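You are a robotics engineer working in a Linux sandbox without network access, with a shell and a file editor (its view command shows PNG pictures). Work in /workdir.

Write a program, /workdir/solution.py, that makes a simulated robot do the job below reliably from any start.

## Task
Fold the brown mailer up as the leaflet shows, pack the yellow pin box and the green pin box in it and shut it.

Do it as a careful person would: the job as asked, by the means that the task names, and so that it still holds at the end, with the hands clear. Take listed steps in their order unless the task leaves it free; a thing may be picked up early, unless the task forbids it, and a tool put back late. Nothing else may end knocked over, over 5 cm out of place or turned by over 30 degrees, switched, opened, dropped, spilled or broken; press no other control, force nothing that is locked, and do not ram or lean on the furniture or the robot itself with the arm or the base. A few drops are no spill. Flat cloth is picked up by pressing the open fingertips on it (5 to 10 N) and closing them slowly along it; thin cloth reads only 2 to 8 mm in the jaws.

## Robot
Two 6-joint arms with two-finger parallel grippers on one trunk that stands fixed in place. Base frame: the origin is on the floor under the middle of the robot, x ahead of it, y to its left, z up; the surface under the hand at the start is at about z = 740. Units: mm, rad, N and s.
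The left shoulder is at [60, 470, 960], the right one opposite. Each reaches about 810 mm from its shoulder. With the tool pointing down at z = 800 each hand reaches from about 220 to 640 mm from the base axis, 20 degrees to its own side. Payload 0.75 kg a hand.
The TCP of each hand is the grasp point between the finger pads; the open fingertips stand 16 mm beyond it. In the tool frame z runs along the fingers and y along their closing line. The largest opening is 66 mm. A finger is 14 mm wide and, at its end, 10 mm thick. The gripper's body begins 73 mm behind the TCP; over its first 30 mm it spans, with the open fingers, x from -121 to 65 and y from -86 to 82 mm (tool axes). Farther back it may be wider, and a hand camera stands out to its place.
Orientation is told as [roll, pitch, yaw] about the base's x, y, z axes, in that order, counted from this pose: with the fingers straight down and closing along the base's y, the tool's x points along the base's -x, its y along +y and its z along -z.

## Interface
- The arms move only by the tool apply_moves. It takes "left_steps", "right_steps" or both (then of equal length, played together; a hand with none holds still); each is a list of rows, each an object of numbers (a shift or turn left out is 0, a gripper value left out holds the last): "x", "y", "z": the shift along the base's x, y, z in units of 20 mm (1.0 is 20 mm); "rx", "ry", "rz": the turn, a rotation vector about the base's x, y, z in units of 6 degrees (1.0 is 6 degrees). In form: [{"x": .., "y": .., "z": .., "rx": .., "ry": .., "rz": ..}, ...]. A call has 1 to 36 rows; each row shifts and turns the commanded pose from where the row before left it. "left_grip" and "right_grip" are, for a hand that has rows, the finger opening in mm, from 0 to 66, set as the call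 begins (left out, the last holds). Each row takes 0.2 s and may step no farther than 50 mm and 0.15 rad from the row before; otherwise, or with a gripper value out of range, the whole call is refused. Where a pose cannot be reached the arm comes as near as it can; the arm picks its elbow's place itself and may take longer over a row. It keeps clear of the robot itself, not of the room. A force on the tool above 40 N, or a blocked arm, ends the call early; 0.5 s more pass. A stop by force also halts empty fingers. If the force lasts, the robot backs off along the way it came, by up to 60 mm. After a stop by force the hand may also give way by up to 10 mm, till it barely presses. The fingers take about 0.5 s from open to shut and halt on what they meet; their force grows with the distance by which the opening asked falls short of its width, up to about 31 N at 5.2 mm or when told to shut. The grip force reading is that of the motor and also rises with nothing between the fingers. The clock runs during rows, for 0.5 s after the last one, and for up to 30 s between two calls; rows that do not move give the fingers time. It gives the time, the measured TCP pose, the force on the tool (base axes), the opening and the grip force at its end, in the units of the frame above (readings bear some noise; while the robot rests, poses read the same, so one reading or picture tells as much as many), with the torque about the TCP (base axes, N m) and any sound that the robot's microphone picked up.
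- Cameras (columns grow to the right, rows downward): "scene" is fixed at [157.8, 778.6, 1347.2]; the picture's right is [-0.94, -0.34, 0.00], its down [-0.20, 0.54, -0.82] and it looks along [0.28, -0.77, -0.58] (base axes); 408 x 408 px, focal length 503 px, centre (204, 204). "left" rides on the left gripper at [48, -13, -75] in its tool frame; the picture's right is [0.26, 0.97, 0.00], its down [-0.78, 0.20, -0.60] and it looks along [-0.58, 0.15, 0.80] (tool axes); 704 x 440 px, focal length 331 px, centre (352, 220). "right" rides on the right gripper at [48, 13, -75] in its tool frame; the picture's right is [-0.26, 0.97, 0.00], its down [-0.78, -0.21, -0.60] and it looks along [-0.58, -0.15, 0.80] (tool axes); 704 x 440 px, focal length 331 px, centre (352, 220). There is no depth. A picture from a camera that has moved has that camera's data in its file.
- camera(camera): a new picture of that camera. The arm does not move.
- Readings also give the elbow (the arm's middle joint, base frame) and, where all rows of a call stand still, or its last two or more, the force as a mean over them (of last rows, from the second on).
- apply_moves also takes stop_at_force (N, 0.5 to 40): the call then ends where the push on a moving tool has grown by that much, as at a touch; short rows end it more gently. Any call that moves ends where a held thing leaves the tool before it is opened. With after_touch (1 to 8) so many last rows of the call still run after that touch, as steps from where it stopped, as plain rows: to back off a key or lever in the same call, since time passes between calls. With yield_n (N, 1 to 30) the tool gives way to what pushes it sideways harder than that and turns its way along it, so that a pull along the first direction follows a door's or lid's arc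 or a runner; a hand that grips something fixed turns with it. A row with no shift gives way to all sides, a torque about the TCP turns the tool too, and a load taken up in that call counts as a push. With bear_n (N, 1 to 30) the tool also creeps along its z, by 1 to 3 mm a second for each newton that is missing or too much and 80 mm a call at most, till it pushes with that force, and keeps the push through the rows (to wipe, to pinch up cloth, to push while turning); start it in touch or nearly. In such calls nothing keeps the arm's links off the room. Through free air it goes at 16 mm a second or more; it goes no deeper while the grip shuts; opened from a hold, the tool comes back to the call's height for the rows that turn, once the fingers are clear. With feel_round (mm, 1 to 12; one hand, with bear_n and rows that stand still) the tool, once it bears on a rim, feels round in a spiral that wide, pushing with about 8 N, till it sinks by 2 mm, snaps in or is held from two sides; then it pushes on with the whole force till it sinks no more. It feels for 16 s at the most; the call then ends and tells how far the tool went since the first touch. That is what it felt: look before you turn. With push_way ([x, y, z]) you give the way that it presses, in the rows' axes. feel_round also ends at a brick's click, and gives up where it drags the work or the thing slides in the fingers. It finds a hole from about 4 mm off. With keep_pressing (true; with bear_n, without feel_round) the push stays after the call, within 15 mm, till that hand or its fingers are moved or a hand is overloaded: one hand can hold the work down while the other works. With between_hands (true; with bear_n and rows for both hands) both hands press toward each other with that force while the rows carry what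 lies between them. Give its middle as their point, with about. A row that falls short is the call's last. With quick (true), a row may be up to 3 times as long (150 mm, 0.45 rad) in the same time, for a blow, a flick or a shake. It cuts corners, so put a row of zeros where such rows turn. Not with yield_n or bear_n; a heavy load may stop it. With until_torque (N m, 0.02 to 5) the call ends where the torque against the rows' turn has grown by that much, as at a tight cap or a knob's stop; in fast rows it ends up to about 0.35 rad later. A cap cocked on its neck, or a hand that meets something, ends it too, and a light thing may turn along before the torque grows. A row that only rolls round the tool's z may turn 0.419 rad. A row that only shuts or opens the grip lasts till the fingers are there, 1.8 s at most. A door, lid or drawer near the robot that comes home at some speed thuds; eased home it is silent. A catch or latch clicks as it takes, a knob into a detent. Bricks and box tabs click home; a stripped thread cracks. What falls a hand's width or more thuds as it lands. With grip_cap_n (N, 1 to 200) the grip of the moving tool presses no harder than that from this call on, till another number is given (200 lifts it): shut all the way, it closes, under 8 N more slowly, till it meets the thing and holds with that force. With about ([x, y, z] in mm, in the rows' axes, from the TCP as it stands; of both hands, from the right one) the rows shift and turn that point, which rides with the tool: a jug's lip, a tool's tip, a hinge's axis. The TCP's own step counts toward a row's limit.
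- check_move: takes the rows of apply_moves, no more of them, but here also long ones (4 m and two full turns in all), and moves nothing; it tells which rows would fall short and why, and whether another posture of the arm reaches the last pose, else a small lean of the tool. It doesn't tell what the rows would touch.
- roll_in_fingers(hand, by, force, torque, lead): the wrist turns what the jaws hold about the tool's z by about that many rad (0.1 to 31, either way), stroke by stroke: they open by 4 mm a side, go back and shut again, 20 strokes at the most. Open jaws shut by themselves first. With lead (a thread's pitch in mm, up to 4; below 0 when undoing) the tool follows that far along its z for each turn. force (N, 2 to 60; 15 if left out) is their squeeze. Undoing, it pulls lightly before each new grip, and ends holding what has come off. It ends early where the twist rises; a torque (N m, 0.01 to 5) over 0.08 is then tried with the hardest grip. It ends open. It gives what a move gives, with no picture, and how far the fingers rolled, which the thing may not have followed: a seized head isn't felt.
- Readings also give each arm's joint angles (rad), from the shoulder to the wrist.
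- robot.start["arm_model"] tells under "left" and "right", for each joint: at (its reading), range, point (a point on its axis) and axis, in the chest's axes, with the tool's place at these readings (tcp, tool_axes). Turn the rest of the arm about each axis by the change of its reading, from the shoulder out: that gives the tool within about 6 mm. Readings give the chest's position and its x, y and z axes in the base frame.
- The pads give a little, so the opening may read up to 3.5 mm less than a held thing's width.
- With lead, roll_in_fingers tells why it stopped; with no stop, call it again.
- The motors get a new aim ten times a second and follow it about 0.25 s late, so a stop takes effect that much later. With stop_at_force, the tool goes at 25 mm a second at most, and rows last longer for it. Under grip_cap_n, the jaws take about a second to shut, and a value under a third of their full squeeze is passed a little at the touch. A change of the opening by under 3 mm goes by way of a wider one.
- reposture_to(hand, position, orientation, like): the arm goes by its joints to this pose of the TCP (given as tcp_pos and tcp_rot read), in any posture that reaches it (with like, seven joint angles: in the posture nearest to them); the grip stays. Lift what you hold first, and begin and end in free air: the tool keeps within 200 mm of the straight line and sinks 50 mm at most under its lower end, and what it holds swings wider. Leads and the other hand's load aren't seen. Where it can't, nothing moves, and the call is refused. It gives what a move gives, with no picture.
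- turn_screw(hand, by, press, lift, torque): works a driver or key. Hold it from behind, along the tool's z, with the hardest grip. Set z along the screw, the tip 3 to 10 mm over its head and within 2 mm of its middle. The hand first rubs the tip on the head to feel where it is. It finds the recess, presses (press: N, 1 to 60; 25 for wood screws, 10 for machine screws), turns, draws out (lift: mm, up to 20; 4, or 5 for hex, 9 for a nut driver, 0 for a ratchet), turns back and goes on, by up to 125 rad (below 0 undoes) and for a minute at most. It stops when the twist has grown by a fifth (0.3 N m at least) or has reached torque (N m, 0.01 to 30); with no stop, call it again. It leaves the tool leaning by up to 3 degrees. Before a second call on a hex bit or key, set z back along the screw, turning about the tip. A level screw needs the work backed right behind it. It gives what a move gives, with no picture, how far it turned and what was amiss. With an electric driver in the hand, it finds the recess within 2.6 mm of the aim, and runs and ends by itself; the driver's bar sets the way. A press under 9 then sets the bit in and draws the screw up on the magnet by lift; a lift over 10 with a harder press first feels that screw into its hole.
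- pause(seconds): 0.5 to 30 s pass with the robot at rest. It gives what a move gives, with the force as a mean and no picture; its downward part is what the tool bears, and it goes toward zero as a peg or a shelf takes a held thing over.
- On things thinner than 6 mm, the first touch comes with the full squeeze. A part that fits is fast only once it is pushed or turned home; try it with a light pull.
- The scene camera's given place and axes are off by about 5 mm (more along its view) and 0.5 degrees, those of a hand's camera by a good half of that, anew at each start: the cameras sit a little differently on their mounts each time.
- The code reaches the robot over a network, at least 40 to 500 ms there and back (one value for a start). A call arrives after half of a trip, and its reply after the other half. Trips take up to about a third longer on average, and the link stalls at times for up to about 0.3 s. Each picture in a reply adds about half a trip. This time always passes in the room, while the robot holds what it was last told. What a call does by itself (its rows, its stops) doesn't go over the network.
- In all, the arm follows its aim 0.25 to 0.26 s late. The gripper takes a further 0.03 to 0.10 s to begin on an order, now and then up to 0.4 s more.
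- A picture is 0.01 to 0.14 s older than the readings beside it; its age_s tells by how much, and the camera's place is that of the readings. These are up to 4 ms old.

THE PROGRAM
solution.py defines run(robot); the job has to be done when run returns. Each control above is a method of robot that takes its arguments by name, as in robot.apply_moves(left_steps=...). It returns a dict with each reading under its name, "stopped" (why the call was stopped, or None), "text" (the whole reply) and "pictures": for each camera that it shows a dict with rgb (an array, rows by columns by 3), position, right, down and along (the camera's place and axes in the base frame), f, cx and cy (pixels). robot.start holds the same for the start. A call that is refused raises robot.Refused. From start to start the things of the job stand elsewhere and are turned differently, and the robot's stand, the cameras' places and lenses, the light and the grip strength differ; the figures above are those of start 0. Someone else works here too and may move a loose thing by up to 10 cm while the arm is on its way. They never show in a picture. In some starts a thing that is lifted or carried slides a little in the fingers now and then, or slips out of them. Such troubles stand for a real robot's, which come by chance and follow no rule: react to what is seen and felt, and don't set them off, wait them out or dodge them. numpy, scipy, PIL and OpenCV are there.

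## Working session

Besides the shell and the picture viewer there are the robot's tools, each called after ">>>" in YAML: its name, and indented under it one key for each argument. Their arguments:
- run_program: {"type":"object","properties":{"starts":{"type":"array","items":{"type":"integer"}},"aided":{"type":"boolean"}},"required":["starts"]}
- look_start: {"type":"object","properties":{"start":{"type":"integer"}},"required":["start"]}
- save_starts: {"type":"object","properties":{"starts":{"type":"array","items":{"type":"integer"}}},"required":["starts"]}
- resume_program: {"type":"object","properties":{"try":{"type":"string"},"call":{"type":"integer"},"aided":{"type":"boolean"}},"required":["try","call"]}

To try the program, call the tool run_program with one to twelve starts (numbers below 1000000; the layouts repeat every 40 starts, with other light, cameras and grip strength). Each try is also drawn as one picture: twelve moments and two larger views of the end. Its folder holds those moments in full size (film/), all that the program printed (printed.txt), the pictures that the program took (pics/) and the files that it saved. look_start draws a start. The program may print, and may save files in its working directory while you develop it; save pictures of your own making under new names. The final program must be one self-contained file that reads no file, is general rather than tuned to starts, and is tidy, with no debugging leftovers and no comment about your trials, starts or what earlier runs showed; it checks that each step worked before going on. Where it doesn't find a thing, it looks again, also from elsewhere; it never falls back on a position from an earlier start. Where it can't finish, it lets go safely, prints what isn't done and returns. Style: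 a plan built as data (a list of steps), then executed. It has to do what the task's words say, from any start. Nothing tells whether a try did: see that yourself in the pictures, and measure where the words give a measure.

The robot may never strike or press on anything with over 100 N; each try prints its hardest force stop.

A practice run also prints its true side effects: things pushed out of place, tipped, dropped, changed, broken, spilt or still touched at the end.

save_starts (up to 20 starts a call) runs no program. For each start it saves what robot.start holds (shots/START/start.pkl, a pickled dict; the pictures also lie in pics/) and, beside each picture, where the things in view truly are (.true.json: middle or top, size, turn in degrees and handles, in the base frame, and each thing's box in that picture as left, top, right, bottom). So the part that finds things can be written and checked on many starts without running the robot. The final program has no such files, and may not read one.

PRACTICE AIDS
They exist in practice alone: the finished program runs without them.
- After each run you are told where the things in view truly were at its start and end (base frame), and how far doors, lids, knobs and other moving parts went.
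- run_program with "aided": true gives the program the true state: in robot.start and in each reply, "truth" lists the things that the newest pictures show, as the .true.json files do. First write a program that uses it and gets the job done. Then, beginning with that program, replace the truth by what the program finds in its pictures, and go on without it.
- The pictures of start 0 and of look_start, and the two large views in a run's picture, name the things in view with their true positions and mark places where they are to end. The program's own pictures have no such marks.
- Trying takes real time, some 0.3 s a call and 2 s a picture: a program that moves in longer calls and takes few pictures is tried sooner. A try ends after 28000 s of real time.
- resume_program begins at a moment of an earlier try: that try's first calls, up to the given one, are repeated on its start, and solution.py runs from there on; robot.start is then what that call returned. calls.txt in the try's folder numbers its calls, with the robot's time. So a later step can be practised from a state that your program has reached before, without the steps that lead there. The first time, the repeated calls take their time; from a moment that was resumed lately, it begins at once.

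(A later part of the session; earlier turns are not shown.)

View /tmp/end082.png

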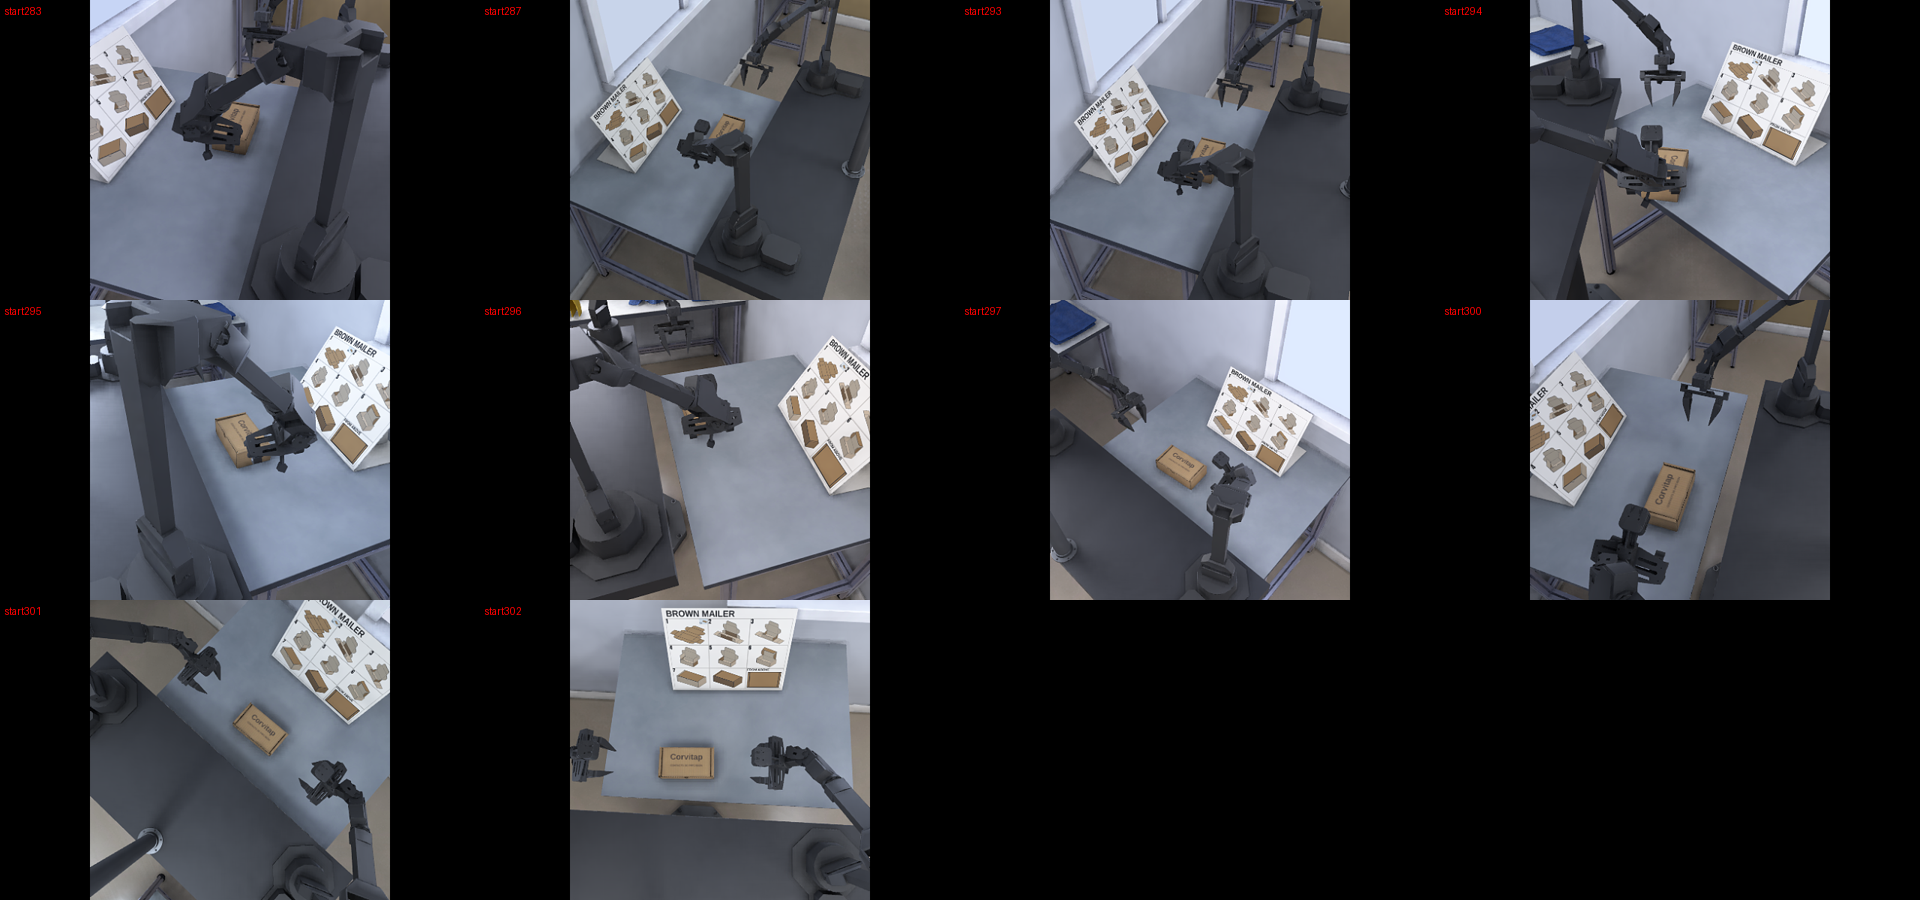

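```bash
cd /workdir; sed -n 1600,1760p solution.py; sed -n 1,12p runs/082_start302/calls.txt | cut -c1-250
```

```text
               for place in places for corners in PANELS.values()]
    return patches + [far[:2, 3] + [(-36, -280), (117, -280), (117, 280), (-36, 280)]]


def clearance(patches, pin):
    """How far a pin box with this pose keeps from the patches."""
    rim = apply(pin, [(x, y, 0) for x in np.linspace(-37.5, 37.5, 5) for y in (-24, 0, 24)])[:, :2]
    return min(-cv2.pointPolygonTest(patch.astype(np.float32), tuple(map(float, point)), True)
               for patch in patches for point in rim)


def grasp(pin, spin, lean, roll, above):
    """Fingers across a pin box, turned to the heading spin and leaning along it."""
    return frame(rot_z(spin) @ rot_x(roll), pin[:3, 3] + above * UP) @ tool((0, 0, 0), lean, 180)


def choose_grasp(job, hand, pin, leans, spare=0.1):
    """The spin, lean and roll with which this hand reaches the pin box, or None."""
    side = SIDE[hand]
    spins = [-side * ((-side * heading(pin) - 10) % 180 + 10 + extra) for extra in (0, -180, 180)]
    for lean, roll in leans:
        for spin in spins:
            way = approach(job, hand, pin, spin, lean, roll) + [grasp(pin, spin, lean, roll, 5)]
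            if -100 < -side * spin < 215 and job.hands.reaches(hand, way, spare):
                return spin, lean, roll
    return None


def approach(job, hand, pin, spin, lean, roll):
    """The way from where the hand is to above a pin box, with its turn taken in two halves."""
    over = grasp(pin, spin, lean, roll, 75)
    now = job.arms[hand].pose
    middle = (now[:3, 3] + over[:3, 3]) / 2 * vec(1, 1, 0) + max(now[2, 3], over[2, 3] + 50) * UP
    spun = (SIDE[hand] * heading(now @ frame(DOWN)) + 240) % 360 - 240
    return [tool(middle, 0, 0, (spin + SIDE[hand] * spun) / 2), over]


def pick(job, name, hand, leans):
    """Take a pin box up. Returns how it is held."""
    for _ in range(4):
        pin = job.pins[name]
        held = choose_grasp(job, hand, pin, leans) or choose_grasp(job, hand, pin, leans, 0)
        if held is None:
            raise Trouble("the %s pin box is out of reach" % name)
        job.hands.move({hand: approach(job, hand, pin, *held)}, step=40, grips={hand: 66})
        see_pin(job, name, hand)
        off = gap(pin, job.pins[name])
        if np.linalg.norm(off[:2]) < 30 and abs(off[5]) < 0.3:
            break
    pin, held = job.pins[name], (held[0] + np.degrees(off[5]), *held[1:])
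    job.hands.move({hand: grasp(pin, *held, 26)}, step=15, settle=1.5)
    job.hands.move({hand: grasp(pin, *held, 5)}, step=8)
    job.hands.ease(hand)
    job.lost.add(name)
    job.pinch(hand, 43, 50, name + " pin box")
    return held


def carry(job, name, hand, way, **options):
    job.hands.move({hand: way}, **options)
    if job.arms[hand].opening < 40:
        raise Trouble("the %s pin box has slipped out" % name)


PACKING = [(16, 0)]     # the fingers' lean along a pin box and their roll across it
ANY_LEAN = [*PACKING, (0, 0), (-16, 0), (30, 0), (-30, 0), *product((0, 25, -25), (12, -12))]


def hand_for(job, name):
    return "left" if job.pins[name][1, 3] > work_spot(job, MIDDLE)[1, 3] else "right"


def out_of_the_way(job, name):
    pin = job.pins[name]
    return clearance(work_area(job), pin) > 10 and choose_grasp(job, hand_for(job, name), pin, PACKING) is not None


def park(job, name):
    """Set a pin box down beside the work area, where it is easy to take up again."""
    hand = hand_for(job, name)
    side = SIDE[hand]
    taken = work_area(job) + [apply(pin, PIN_CORNERS[:4])[:, :2] for other, pin in job.pins.items() if other != name]
    spots = [frame(pos=(x, side * y, job.box[2, 3])) for x in (312, 590) for y in range(120, 540, 10)]
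    spot = next((spot for spot in spots if job.on_table(spot[:3, 3], 55) and clearance(taken, spot) > 20), None)
    if spot is None:
        raise Trouble("there is no room for the %s pin box" % name)
    spin, lean, roll = pick(job, name, hand, ANY_LEAN)
    pin = job.pins[name]
    middle = frame(pos=(pin[:3, 3] + spot[:3, 3]) / 2)
    carry(job, name, hand, [grasp(pin, spin, lean, roll, 28), grasp(middle, spin / 2, lean, roll, 28),
                            grasp(spot, 0, lean, roll, 28)], step=20)
    carry(job, name, hand, grasp(spot, 0, lean, roll, 6), step=6)
    job.hands.ease(hand)
    job.hands.grip({hand: 66})
    job.pins[name] = spot
    job.hands.move({hand: grasp(spot, 0, lean, roll, 75)}, step=25)
    see_pin(job, name, hand)


def is_packed(job, name):
    x, y, _ = (inverse(job.box) @ job.pins[name])[:3, 3]
    return abs(x) < 35 and abs(y) < 70


def pack(job, name):
    """Lay a pin box in its half of the mailer."""
    hand = hand_for(job, name)
    side = SIDE[hand]
    spin, lean, roll = pick(job, name, hand, PACKING)
    pin, final = job.pins[name], heading(job.box) - 180 * side
    inside = [(inverse(job.box) @ job.pins[other])[1, 3] for other in job.pins if is_packed(job, other)]
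    half = -32 * np.sign(side * inside[0]) if inside else 32
    floor = 16 if inside and abs(inside[0]) < 17 else 0      # on top of the other, if that lies in the middle

    def pose(x, y, z, turned=final):
        return grasp(job.box @ frame(pos=(x, side * y, 0)), turned, lean, roll, z)

    x, y, _ = (inverse(job.box) @ pin)[:3, 3]
    x, y = min(x, 60), max(side * y, 290 + 0.5 * np.clip(x + 40, 0, 100))      # where it can turn clear of the lid
    carry(job, name, hand, [grasp(pin, spin, lean, roll, 48), pose(x, y, 48, spin),
                            pose(x, y, 48, (spin + final) / 2), pose(-20, 260, 48), pose(-25, 160, 48)], step=30)
    carry(job, name, hand, [pose(-20, 145, 78), pose(-8, half, 78)], step=25)
    carry(job, name, hand, pose(4, half, floor + 28), step=12, settle=1.5)
    job.hands.move({hand: pose(4, half, floor + 8.5)}, step=5)
    job.hands.ease(hand)
    job.hands.grip({hand: 56})
    job.pins[name] = frame(rot_z(final), pose(4, half, floor + CARD)[:3, 3])
    job.hands.move({hand: pose(-6, half, 88)}, step=15)
    see_pin(job, name, hand)
    job.move({hand: from_side(hand, -30, 150, 130, 15, -135)}, step=35)


def see_pin(job, name, hand):
    """Measure a pin box with the hand that stands over it."""
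    job.lost.add(name)
    pin = spot_pin([job.hands.look(hand)], name, job.pins[name][2, 3])
    if pin is None:
        raise Trouble("the %s pin box is not where it should be" % name)
    job.lost.remove(name)
    job.pins[name] = slid(pin, 0, 0, 180 * round((heading(job.pins[name]) - heading(pin)) / 180))


def find_pins(job, *pictures):
    """Look for the lost pin boxes, in the pictures at hand and then from other places."""
    rounds = chain(pictures, job.look_around())
    while job.lost:
        views = next(rounds, None)
        if views is None:
            raise Trouble("the %s pin box is nowhere to be seen" % min(job.lost))
        for name in sorted(job.lost):
            job.pins[name] = spot_pin(views, name, job.box[2, 3])
        job.lost = {name for name in job.lost if job.pins[name] is None}


# ------------------------------------------------------------------ finding things, and getting clear

SURVEY = (((60, 60), 150, 0, 10, 0), ((40, 60), 130, -60, 0, -25), ((60, 40), 140, -85, 15, -5),
          ((30, 60), 110, -25, -15, -10))     # spot aimed at, height, and the tool's yaw, pitch and roll


def survey_pose(job, hand, spot, height, yaw, pitch, roll):
1 2.3 s apply_moves
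2 2.5 s camera
3 2.9 s camera
4 6.1 s apply_moves
5 6.4 s camera
6 6.7 s camera
7 9.1 s apply_moves
8 9.3 s camera
9 9.6 s camera
10 12.8 s apply_moves
11 13.1 s camera
12 13.4 s camera
```

```bash
cd /workdir; python - <<'E'
from PIL import Image, ImageDraw
import glob, cv2, numpy as np, os
ds=sorted(glob.glob('runs/082_*'))
A=[];B=[]
for d in ds:
    fs=sorted(f for f in glob.glob(d+'/pics/*.png') if 'scene' not in f)
    best=None; seq=[]
    for f in fs[len(fs)//2:]:
        im=cv2.imread(f); h=cv2.cvtColor(im,cv2.COLOR_BGR2HSV)
        g=((h[...,0]>50)&(h[...,0]<85)&(h[...,1]>110)&(h[...,2]>40)).sum()
        y=((h[...,0]>20)&(h[...,0]<33)&(h[...,1]>160)&(h[...,2]>80)).sum()
        if g>300 and y>300: best=f; seq.append((os.path.basename(f)[:-4],int(g),int(y)))
    print(d,len(fs),seq[-5:])
    for L,f in((A,best),(B,fs[-1])):
        im=Image.open(f).convert('RGB').resize((480,300)) if f else Image.new('RGB',(480,300))
        ImageDraw.Draw(im).text((5,5),d[-8:]+' '+os.path.basename(f or ''),fill=(255,0,0)); L.append(im)
for L,n in((A,'in'),(B,'last')):
    M=Image.new('RGB',(1920,900))
    for i,im in enumerate(L): M.paste(im,((i%4)*480,(i//4)*300))
    M.save('/tmp/%s082.png'%n)
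E
```

```text
runs/082_start283 88 [('351_left', 666, 3922), ('369_right', 4121, 2856)]
runs/082_start287 84 [('348_right', 3949, 2627)]
runs/082_start293 90 [('355_left', 901, 3618), ('373_right', 4285, 3064)]
runs/082_start294 88 [('367_right', 4017, 3565)]
runs/082_start295 88 [('372_right', 3910, 2980)]
runs/082_start296 86 [('348_right', 3888, 2749)]
runs/082_start297 84 [('349_right', 3994, 2921)]
runs/082_start300 86 [('358_right', 3838, 2957)]
runs/082_start301 85 [('351_right', 3939, 2859)]
runs/082_start302 93 [('372_right', 3744, 2877)]
```

View /tmp/in082.png

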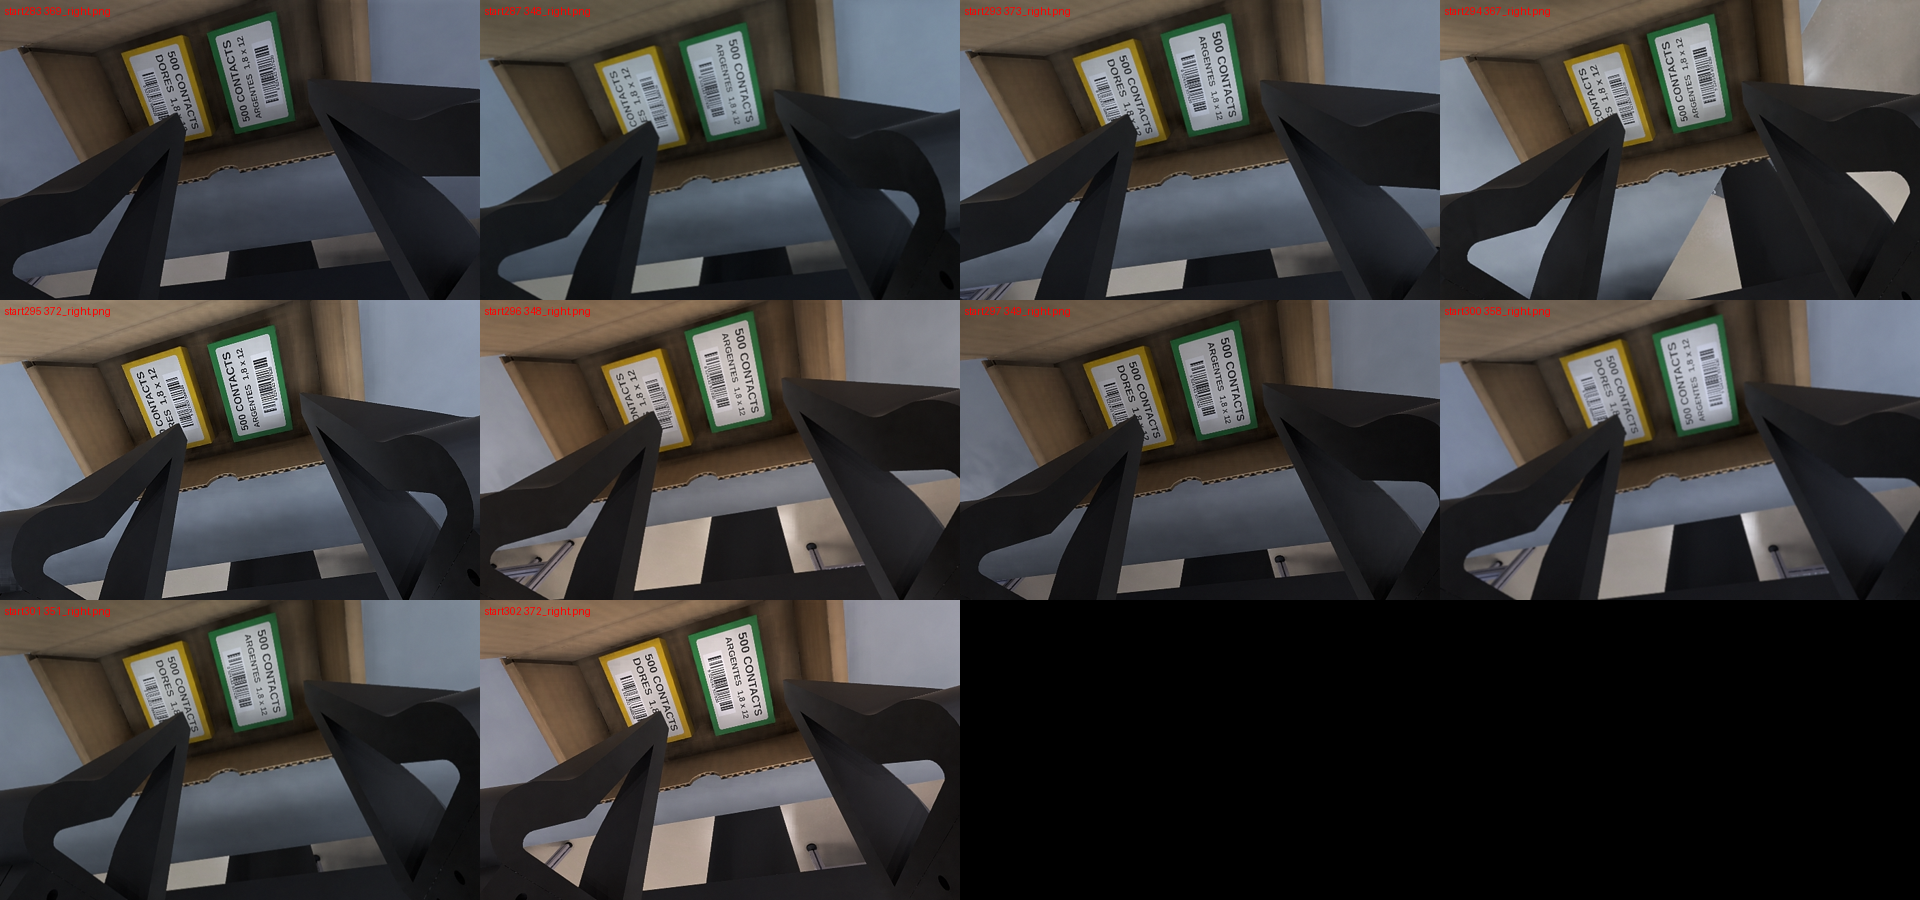

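View /tmp/last082.png

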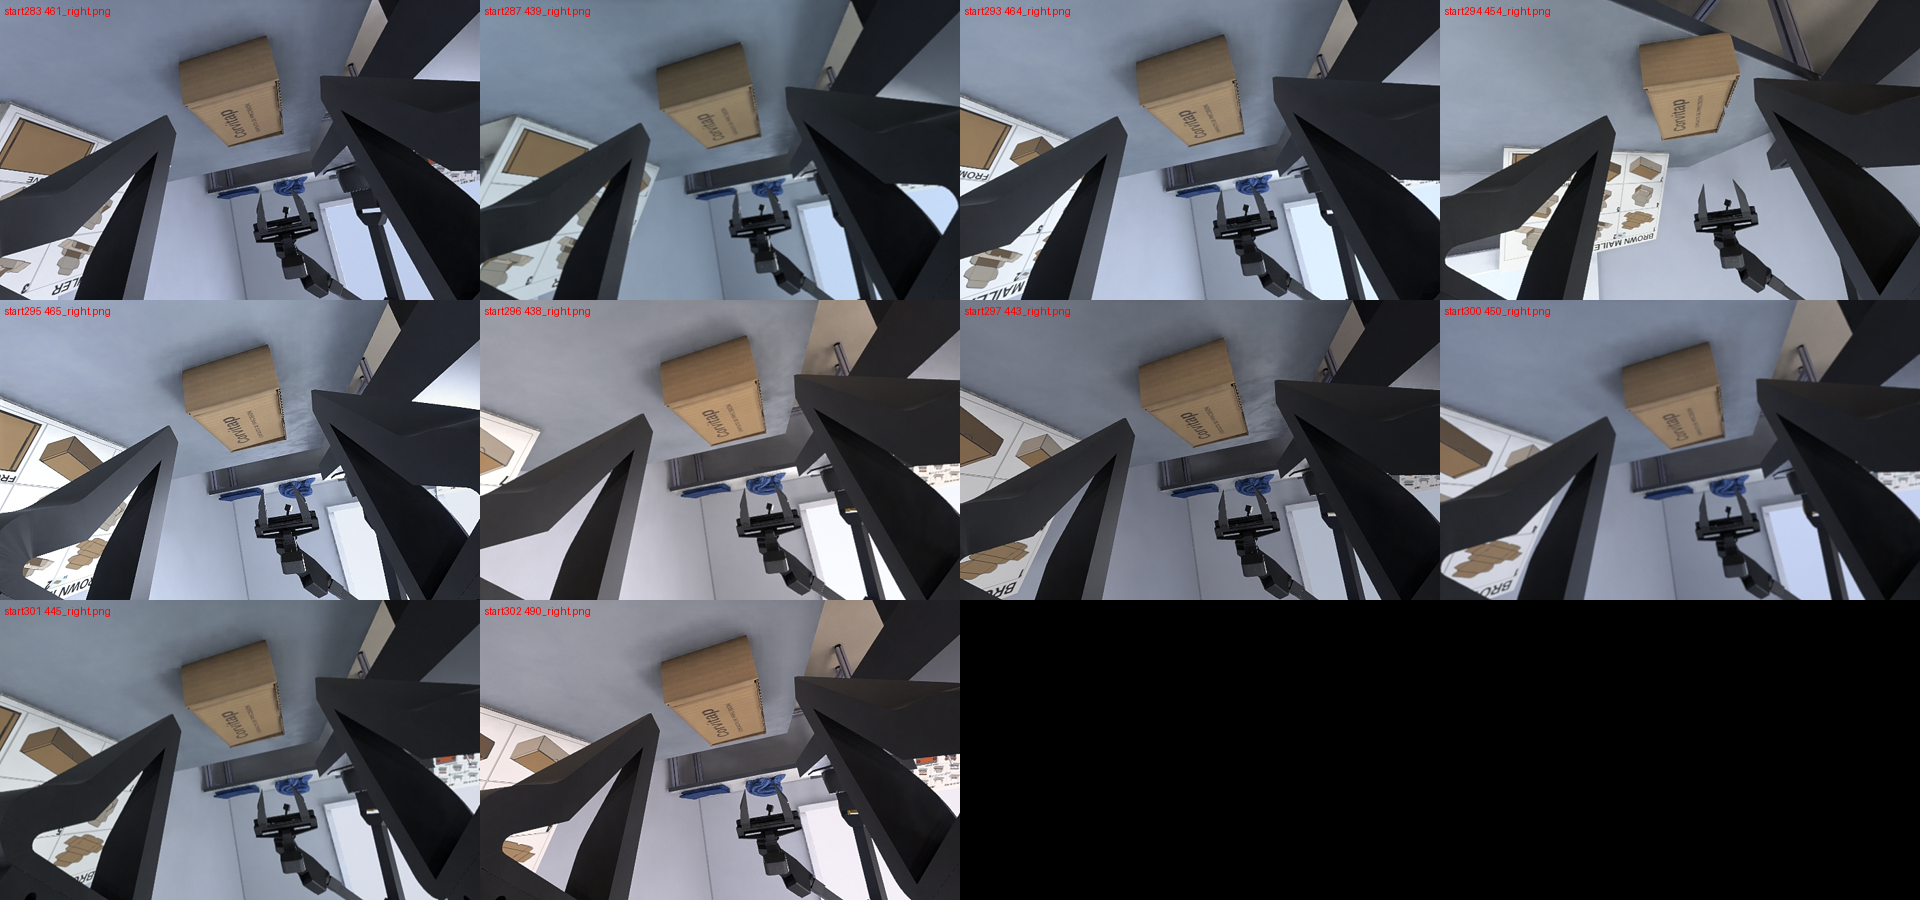

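```bash
cd /workdir; for d in runs/082_*; do echo $d; ls $d/pics/*.png | xargs -n1 basename | sed 's/.png//; s/_left/L/; s/_right/R/; s/_scene/S/' | awk -F'[LRS]' '$1>270' | tr '\n' ' '; echo; done; sed -n '/^PLAN/,$p' solution.py | head -120; python - <<'E'
from PIL import Image, ImageDraw
import glob, os
fs=sorted(glob.glob('runs/082_start302/pics/*.png'))
fs=[f for f in fs if int(os.path.basename(f)[:3])>372]
M=Image.new('RGB',(1920,240*((len(fs)+4)//5)))
for i,f in enumerate(fs):
    im=Image.open(f).convert('RGB').resize((384,240)); ImageDraw.Draw(im).text((5,5),os.path.basename(f),fill=(255,0,0)); M.paste(im,((i%5)*384,(i//5)*240))
M.save('/tmp/302.png')
E
```

```text
runs/082_start283
290L 291R 296L 324L 325R 329R 334L 335R 338L 351L 355L 356R 358R 369R 373L 374R 380R 392L 393R 398L 411L 412R 417R 429L 430R 449L 450R 458L 459R 460L 461R 
runs/082_start287
273L 274R 278L 300L 301R 306R 311L 312R 315L 328L 332L 333R 335R 348R 351L 352R 357R 370L 371R 376L 389L 390R 395R 408L 409R 428L 429R 436L 437R 438L 439R 
runs/082_start293
271R 297L 298R 302L 328L 329R 334R 339L 340R 342L 355L 358L 359R 361R 373R 376L 377R 383R 395L 396R 401L 414L 415R 420R 433L 434R 453L 454R 461L 462R 463L 464R 
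runs/082_start294
289L 290R 296L 322L 323R 328R 333L 334R 336L 348L 351L 352R 354R 367R 370L 371R 376L 388L 389R 394L 407L 408R 413R 426L 427R 443L 444R 451L 452R 453L 454R 
runs/082_start295
293L 294R 300L 327L 328R 334R 339L 340R 342L 353L 356L 357R 359R 372R 375L 376R 383R 395L 396R 401L 413L 414R 420R 432L 433R 452L 453R 462L 463R 464L 465R 
runs/082_start296
275L 276R 280L 301L 302R 307R 313L 314R 316L 331L 334L 335R 337R 348R 351L 352R 357R 369L 370R 375L 388L 389R 394R 407L 408R 427L 428R 435L 436R 437L 438R 
runs/082_start297
272L 273R 278L 300L 301R 306R 311L 312R 315L 329L 333L 334R 336R 349R 353L 354R 359R 371L 372R 377L 390L 391R 396R 409L 410R 431L 432R 440L 441R 442L 443R 
runs/082_start300
277L 278R 284L 309L 310R 316R 321L 322R 324L 336L 339L 340R 342R 358R 361L 362R 367R 379L 380R 385L 398L 399R 404R 417L 418R 437L 438R 447L 448R 449L 450R 
runs/082_start301
281L 282R 286L 308L 309R 313R 319L 320R 322L 334L 337L 338R 340R 351R 355L 356R 361R 373L 374R 379L 392L 393R 398R 411L 412R 432L 433R 442L 443R 444L 445R 
runs/082_start302
293L 294R 298L 325L 326R 330R 335L 336R 339L 353L 357L 358R 360R 372R 376L 377R 382R 394L 395R 400L 411L 412R 418R 423L 424R 429L 442L 443R 448R 460L 461R 476L 477R 487L 488R 489L 490R 
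PLAN, at the end of this file, lists the steps. A jointed model of the mailer is fitted to the hand cameras' pictures
after each of them, and a step is taken up again until it is seen to be done. Lengths are in mm and forces in N;
angles are in degrees, except for the arms' joints and in rotation vectors.
"""

import re
from collections import namedtuple
from contextlib import suppress
from functools import lru_cache, partial
from itertools import chain, product

import cv2
import numpy as np
from scipy import ndimage
from scipy.spatial.transform import Rotation

HANDS = ("left", "right")
CAMERAS = ("scene", *HANDS)
SIDE = {"left": 1, "right": -1}
OTHER = {"left": "right", "right": "left"}
DOWN = np.diag([-1.0, 1.0, -1.0])   # tool axes with the fingers straight down
TIP = np.array([0.0, 0.0, 15.0])    # middle between the fingertips' ends, in the tool frame
JOINTS = [0, 1, 3, 4, 5, 6]         # the readings list a seventh joint that never moves
UP = np.array([0.0, 0.0, 1.0])


class Trouble(Exception):
    """A step cannot be carried out, or did not work."""


# ------------------------------------------------------------------ geometry

def vec(*values):
    return np.array(values, float)


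def unit(v):
    return np.asarray(v, float) / np.linalg.norm(v)


def skew(a):
    return np.array([[0, -a[2], a[1]], [a[2], 0, -a[0]], [-a[1], a[0], 0]], float)


def turn(rotvec):
    return cv2.Rodrigues(np.asarray(rotvec, float))[0]


def rotvec(rot):
    return Rotation.from_matrix(rot).as_rotvec()


def rot_x(deg):
    return turn([np.radians(deg), 0, 0])


def rot_y(deg):
    return turn([0, np.radians(deg), 0])


def rot_z(deg):
    return turn([0, 0, np.radians(deg)])


def orthonormal(m):
    u, _, v = np.linalg.svd(m)
    return u @ v


def frame(rot=None, pos=(0, 0, 0)):
    """A 4 x 4 pose."""
    t = np.eye(4)
    if rot is not None:
        t[:3, :3] = rot
    t[:3, 3] = pos
    return t


def inverse(t):
    return frame(t[:3, :3].T, -t[:3, :3].T @ t[:3, 3])


def apply(t, points):
    return np.asarray(points, float) @ t[:3, :3].T + t[:3, 3]


def gap(a, b):
    """The shift and the rotation vector that lead from pose a to pose b."""
    return np.r_[b[:3, 3] - a[:3, 3], rotvec(b[:3, :3] @ a[:3, :3].T)]


def moved(t, step):
    return frame(turn(step[3:]) @ t[:3, :3], t[:3, 3] + step[:3])


def heading(t):
    return np.degrees(np.arctan2(t[1, 0], t[0, 0]))


def cosd(deg):
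    return np.cos(np.radians(deg))


def sind(deg):
    return np.sin(np.radians(deg))


# ------------------------------------------------------------------ one arm

class Arm:
    """Kinematics of one arm, its reading errors, and the commands that cancel its friction and sag.

    All poses are those of the point between the fingertips' ends, with the tool's axes.
    """

    MASSES = ((1, 0.79, 1, 2, 0.7), (2, 0.32, 2, 4, 0.35), (3, 0.41, 2, 4, 0.85), (4, 0.72, 4, 5, 0.9))
    STIFFNESS = np.array([220, 260, 600, 55, 220, 40]) * 1000.0    # N mm per rad
    LOADED = np.array([0, 0.27, 0.4, 0, 0, 0])      # growth of each joint's friction per N m that it bears
    LOWER = np.array([-3.0, -1.75, 0.2, -3.0, -1.78, -3.0])
    UPPER = np.array([3.0, 1.18, 3.05, 3.0, 2.15, 3.0])
```

View /tmp/302.png

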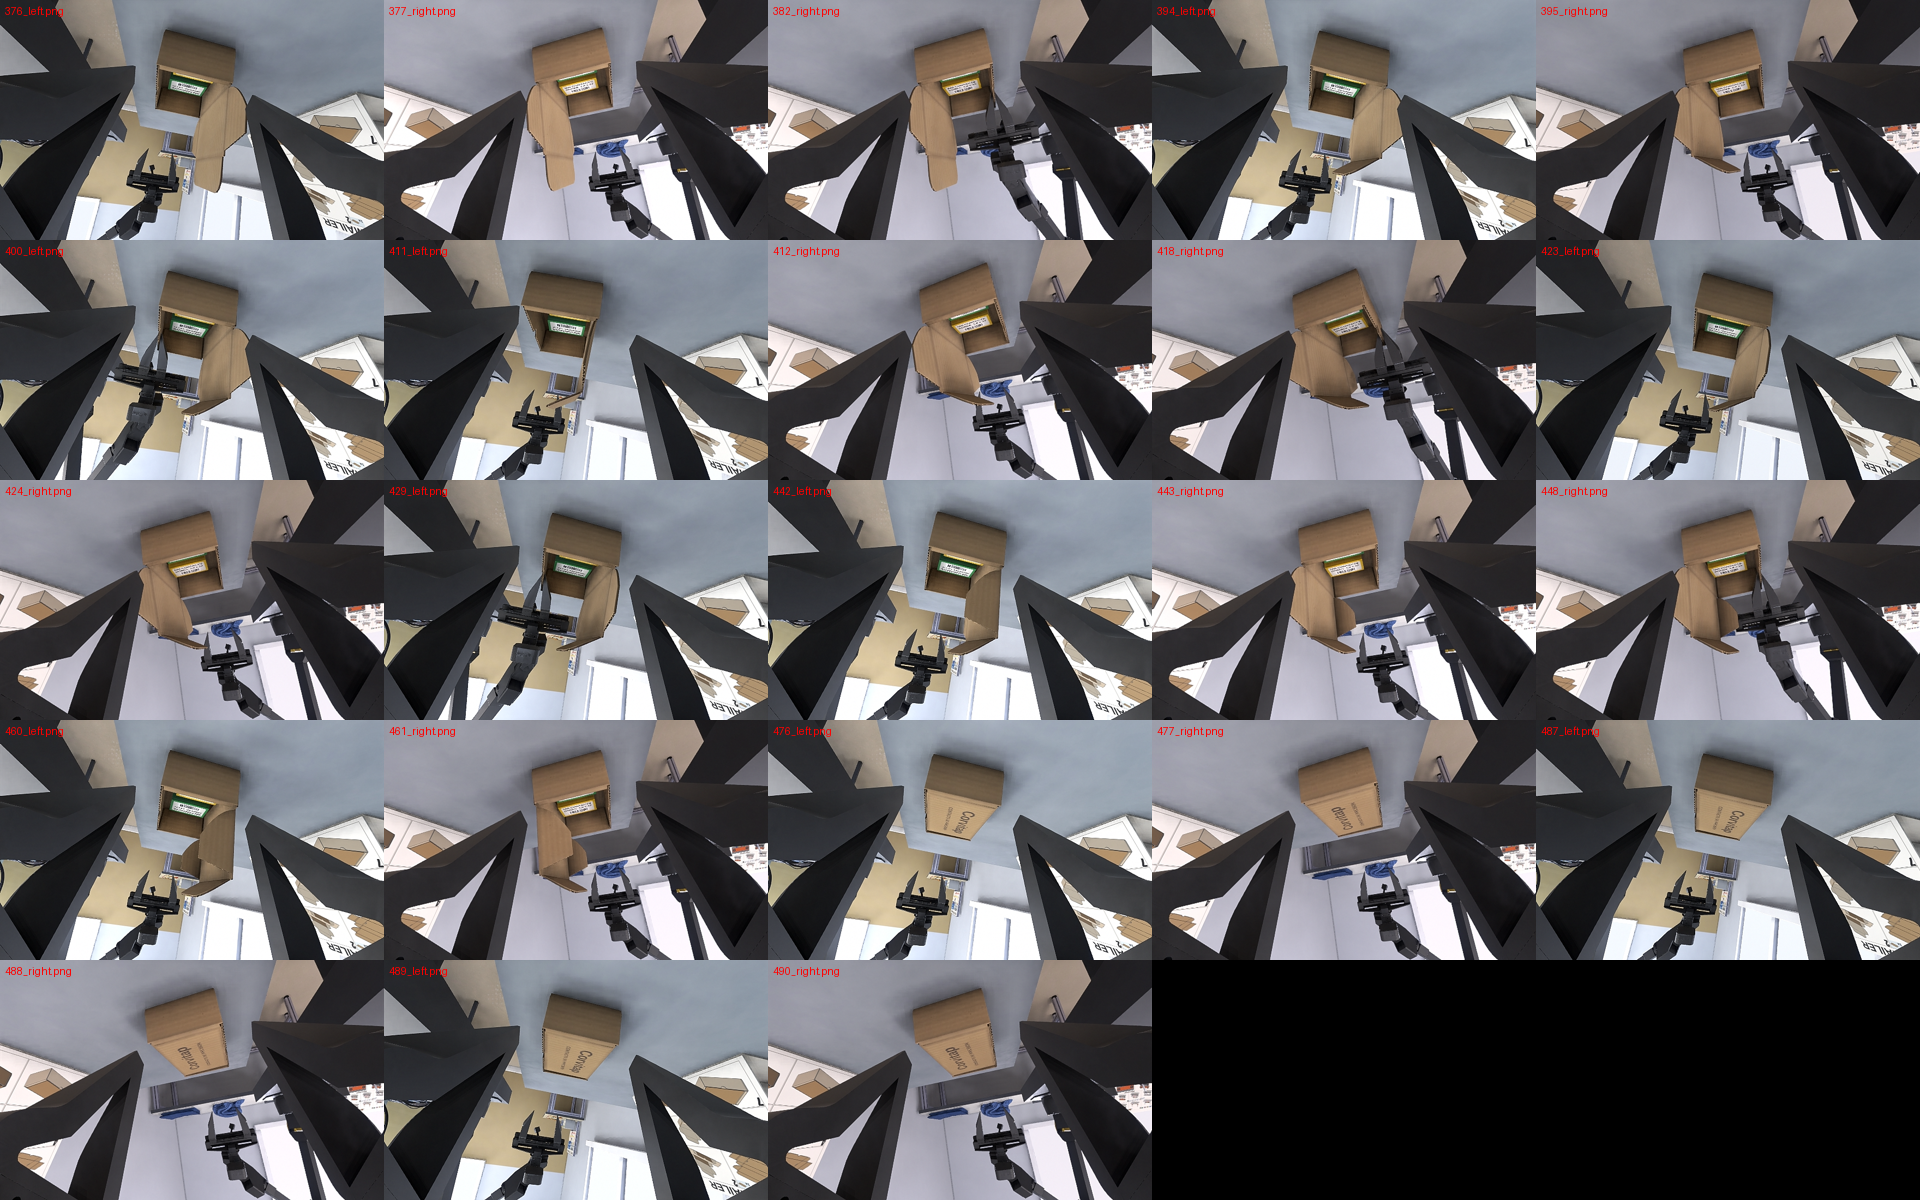

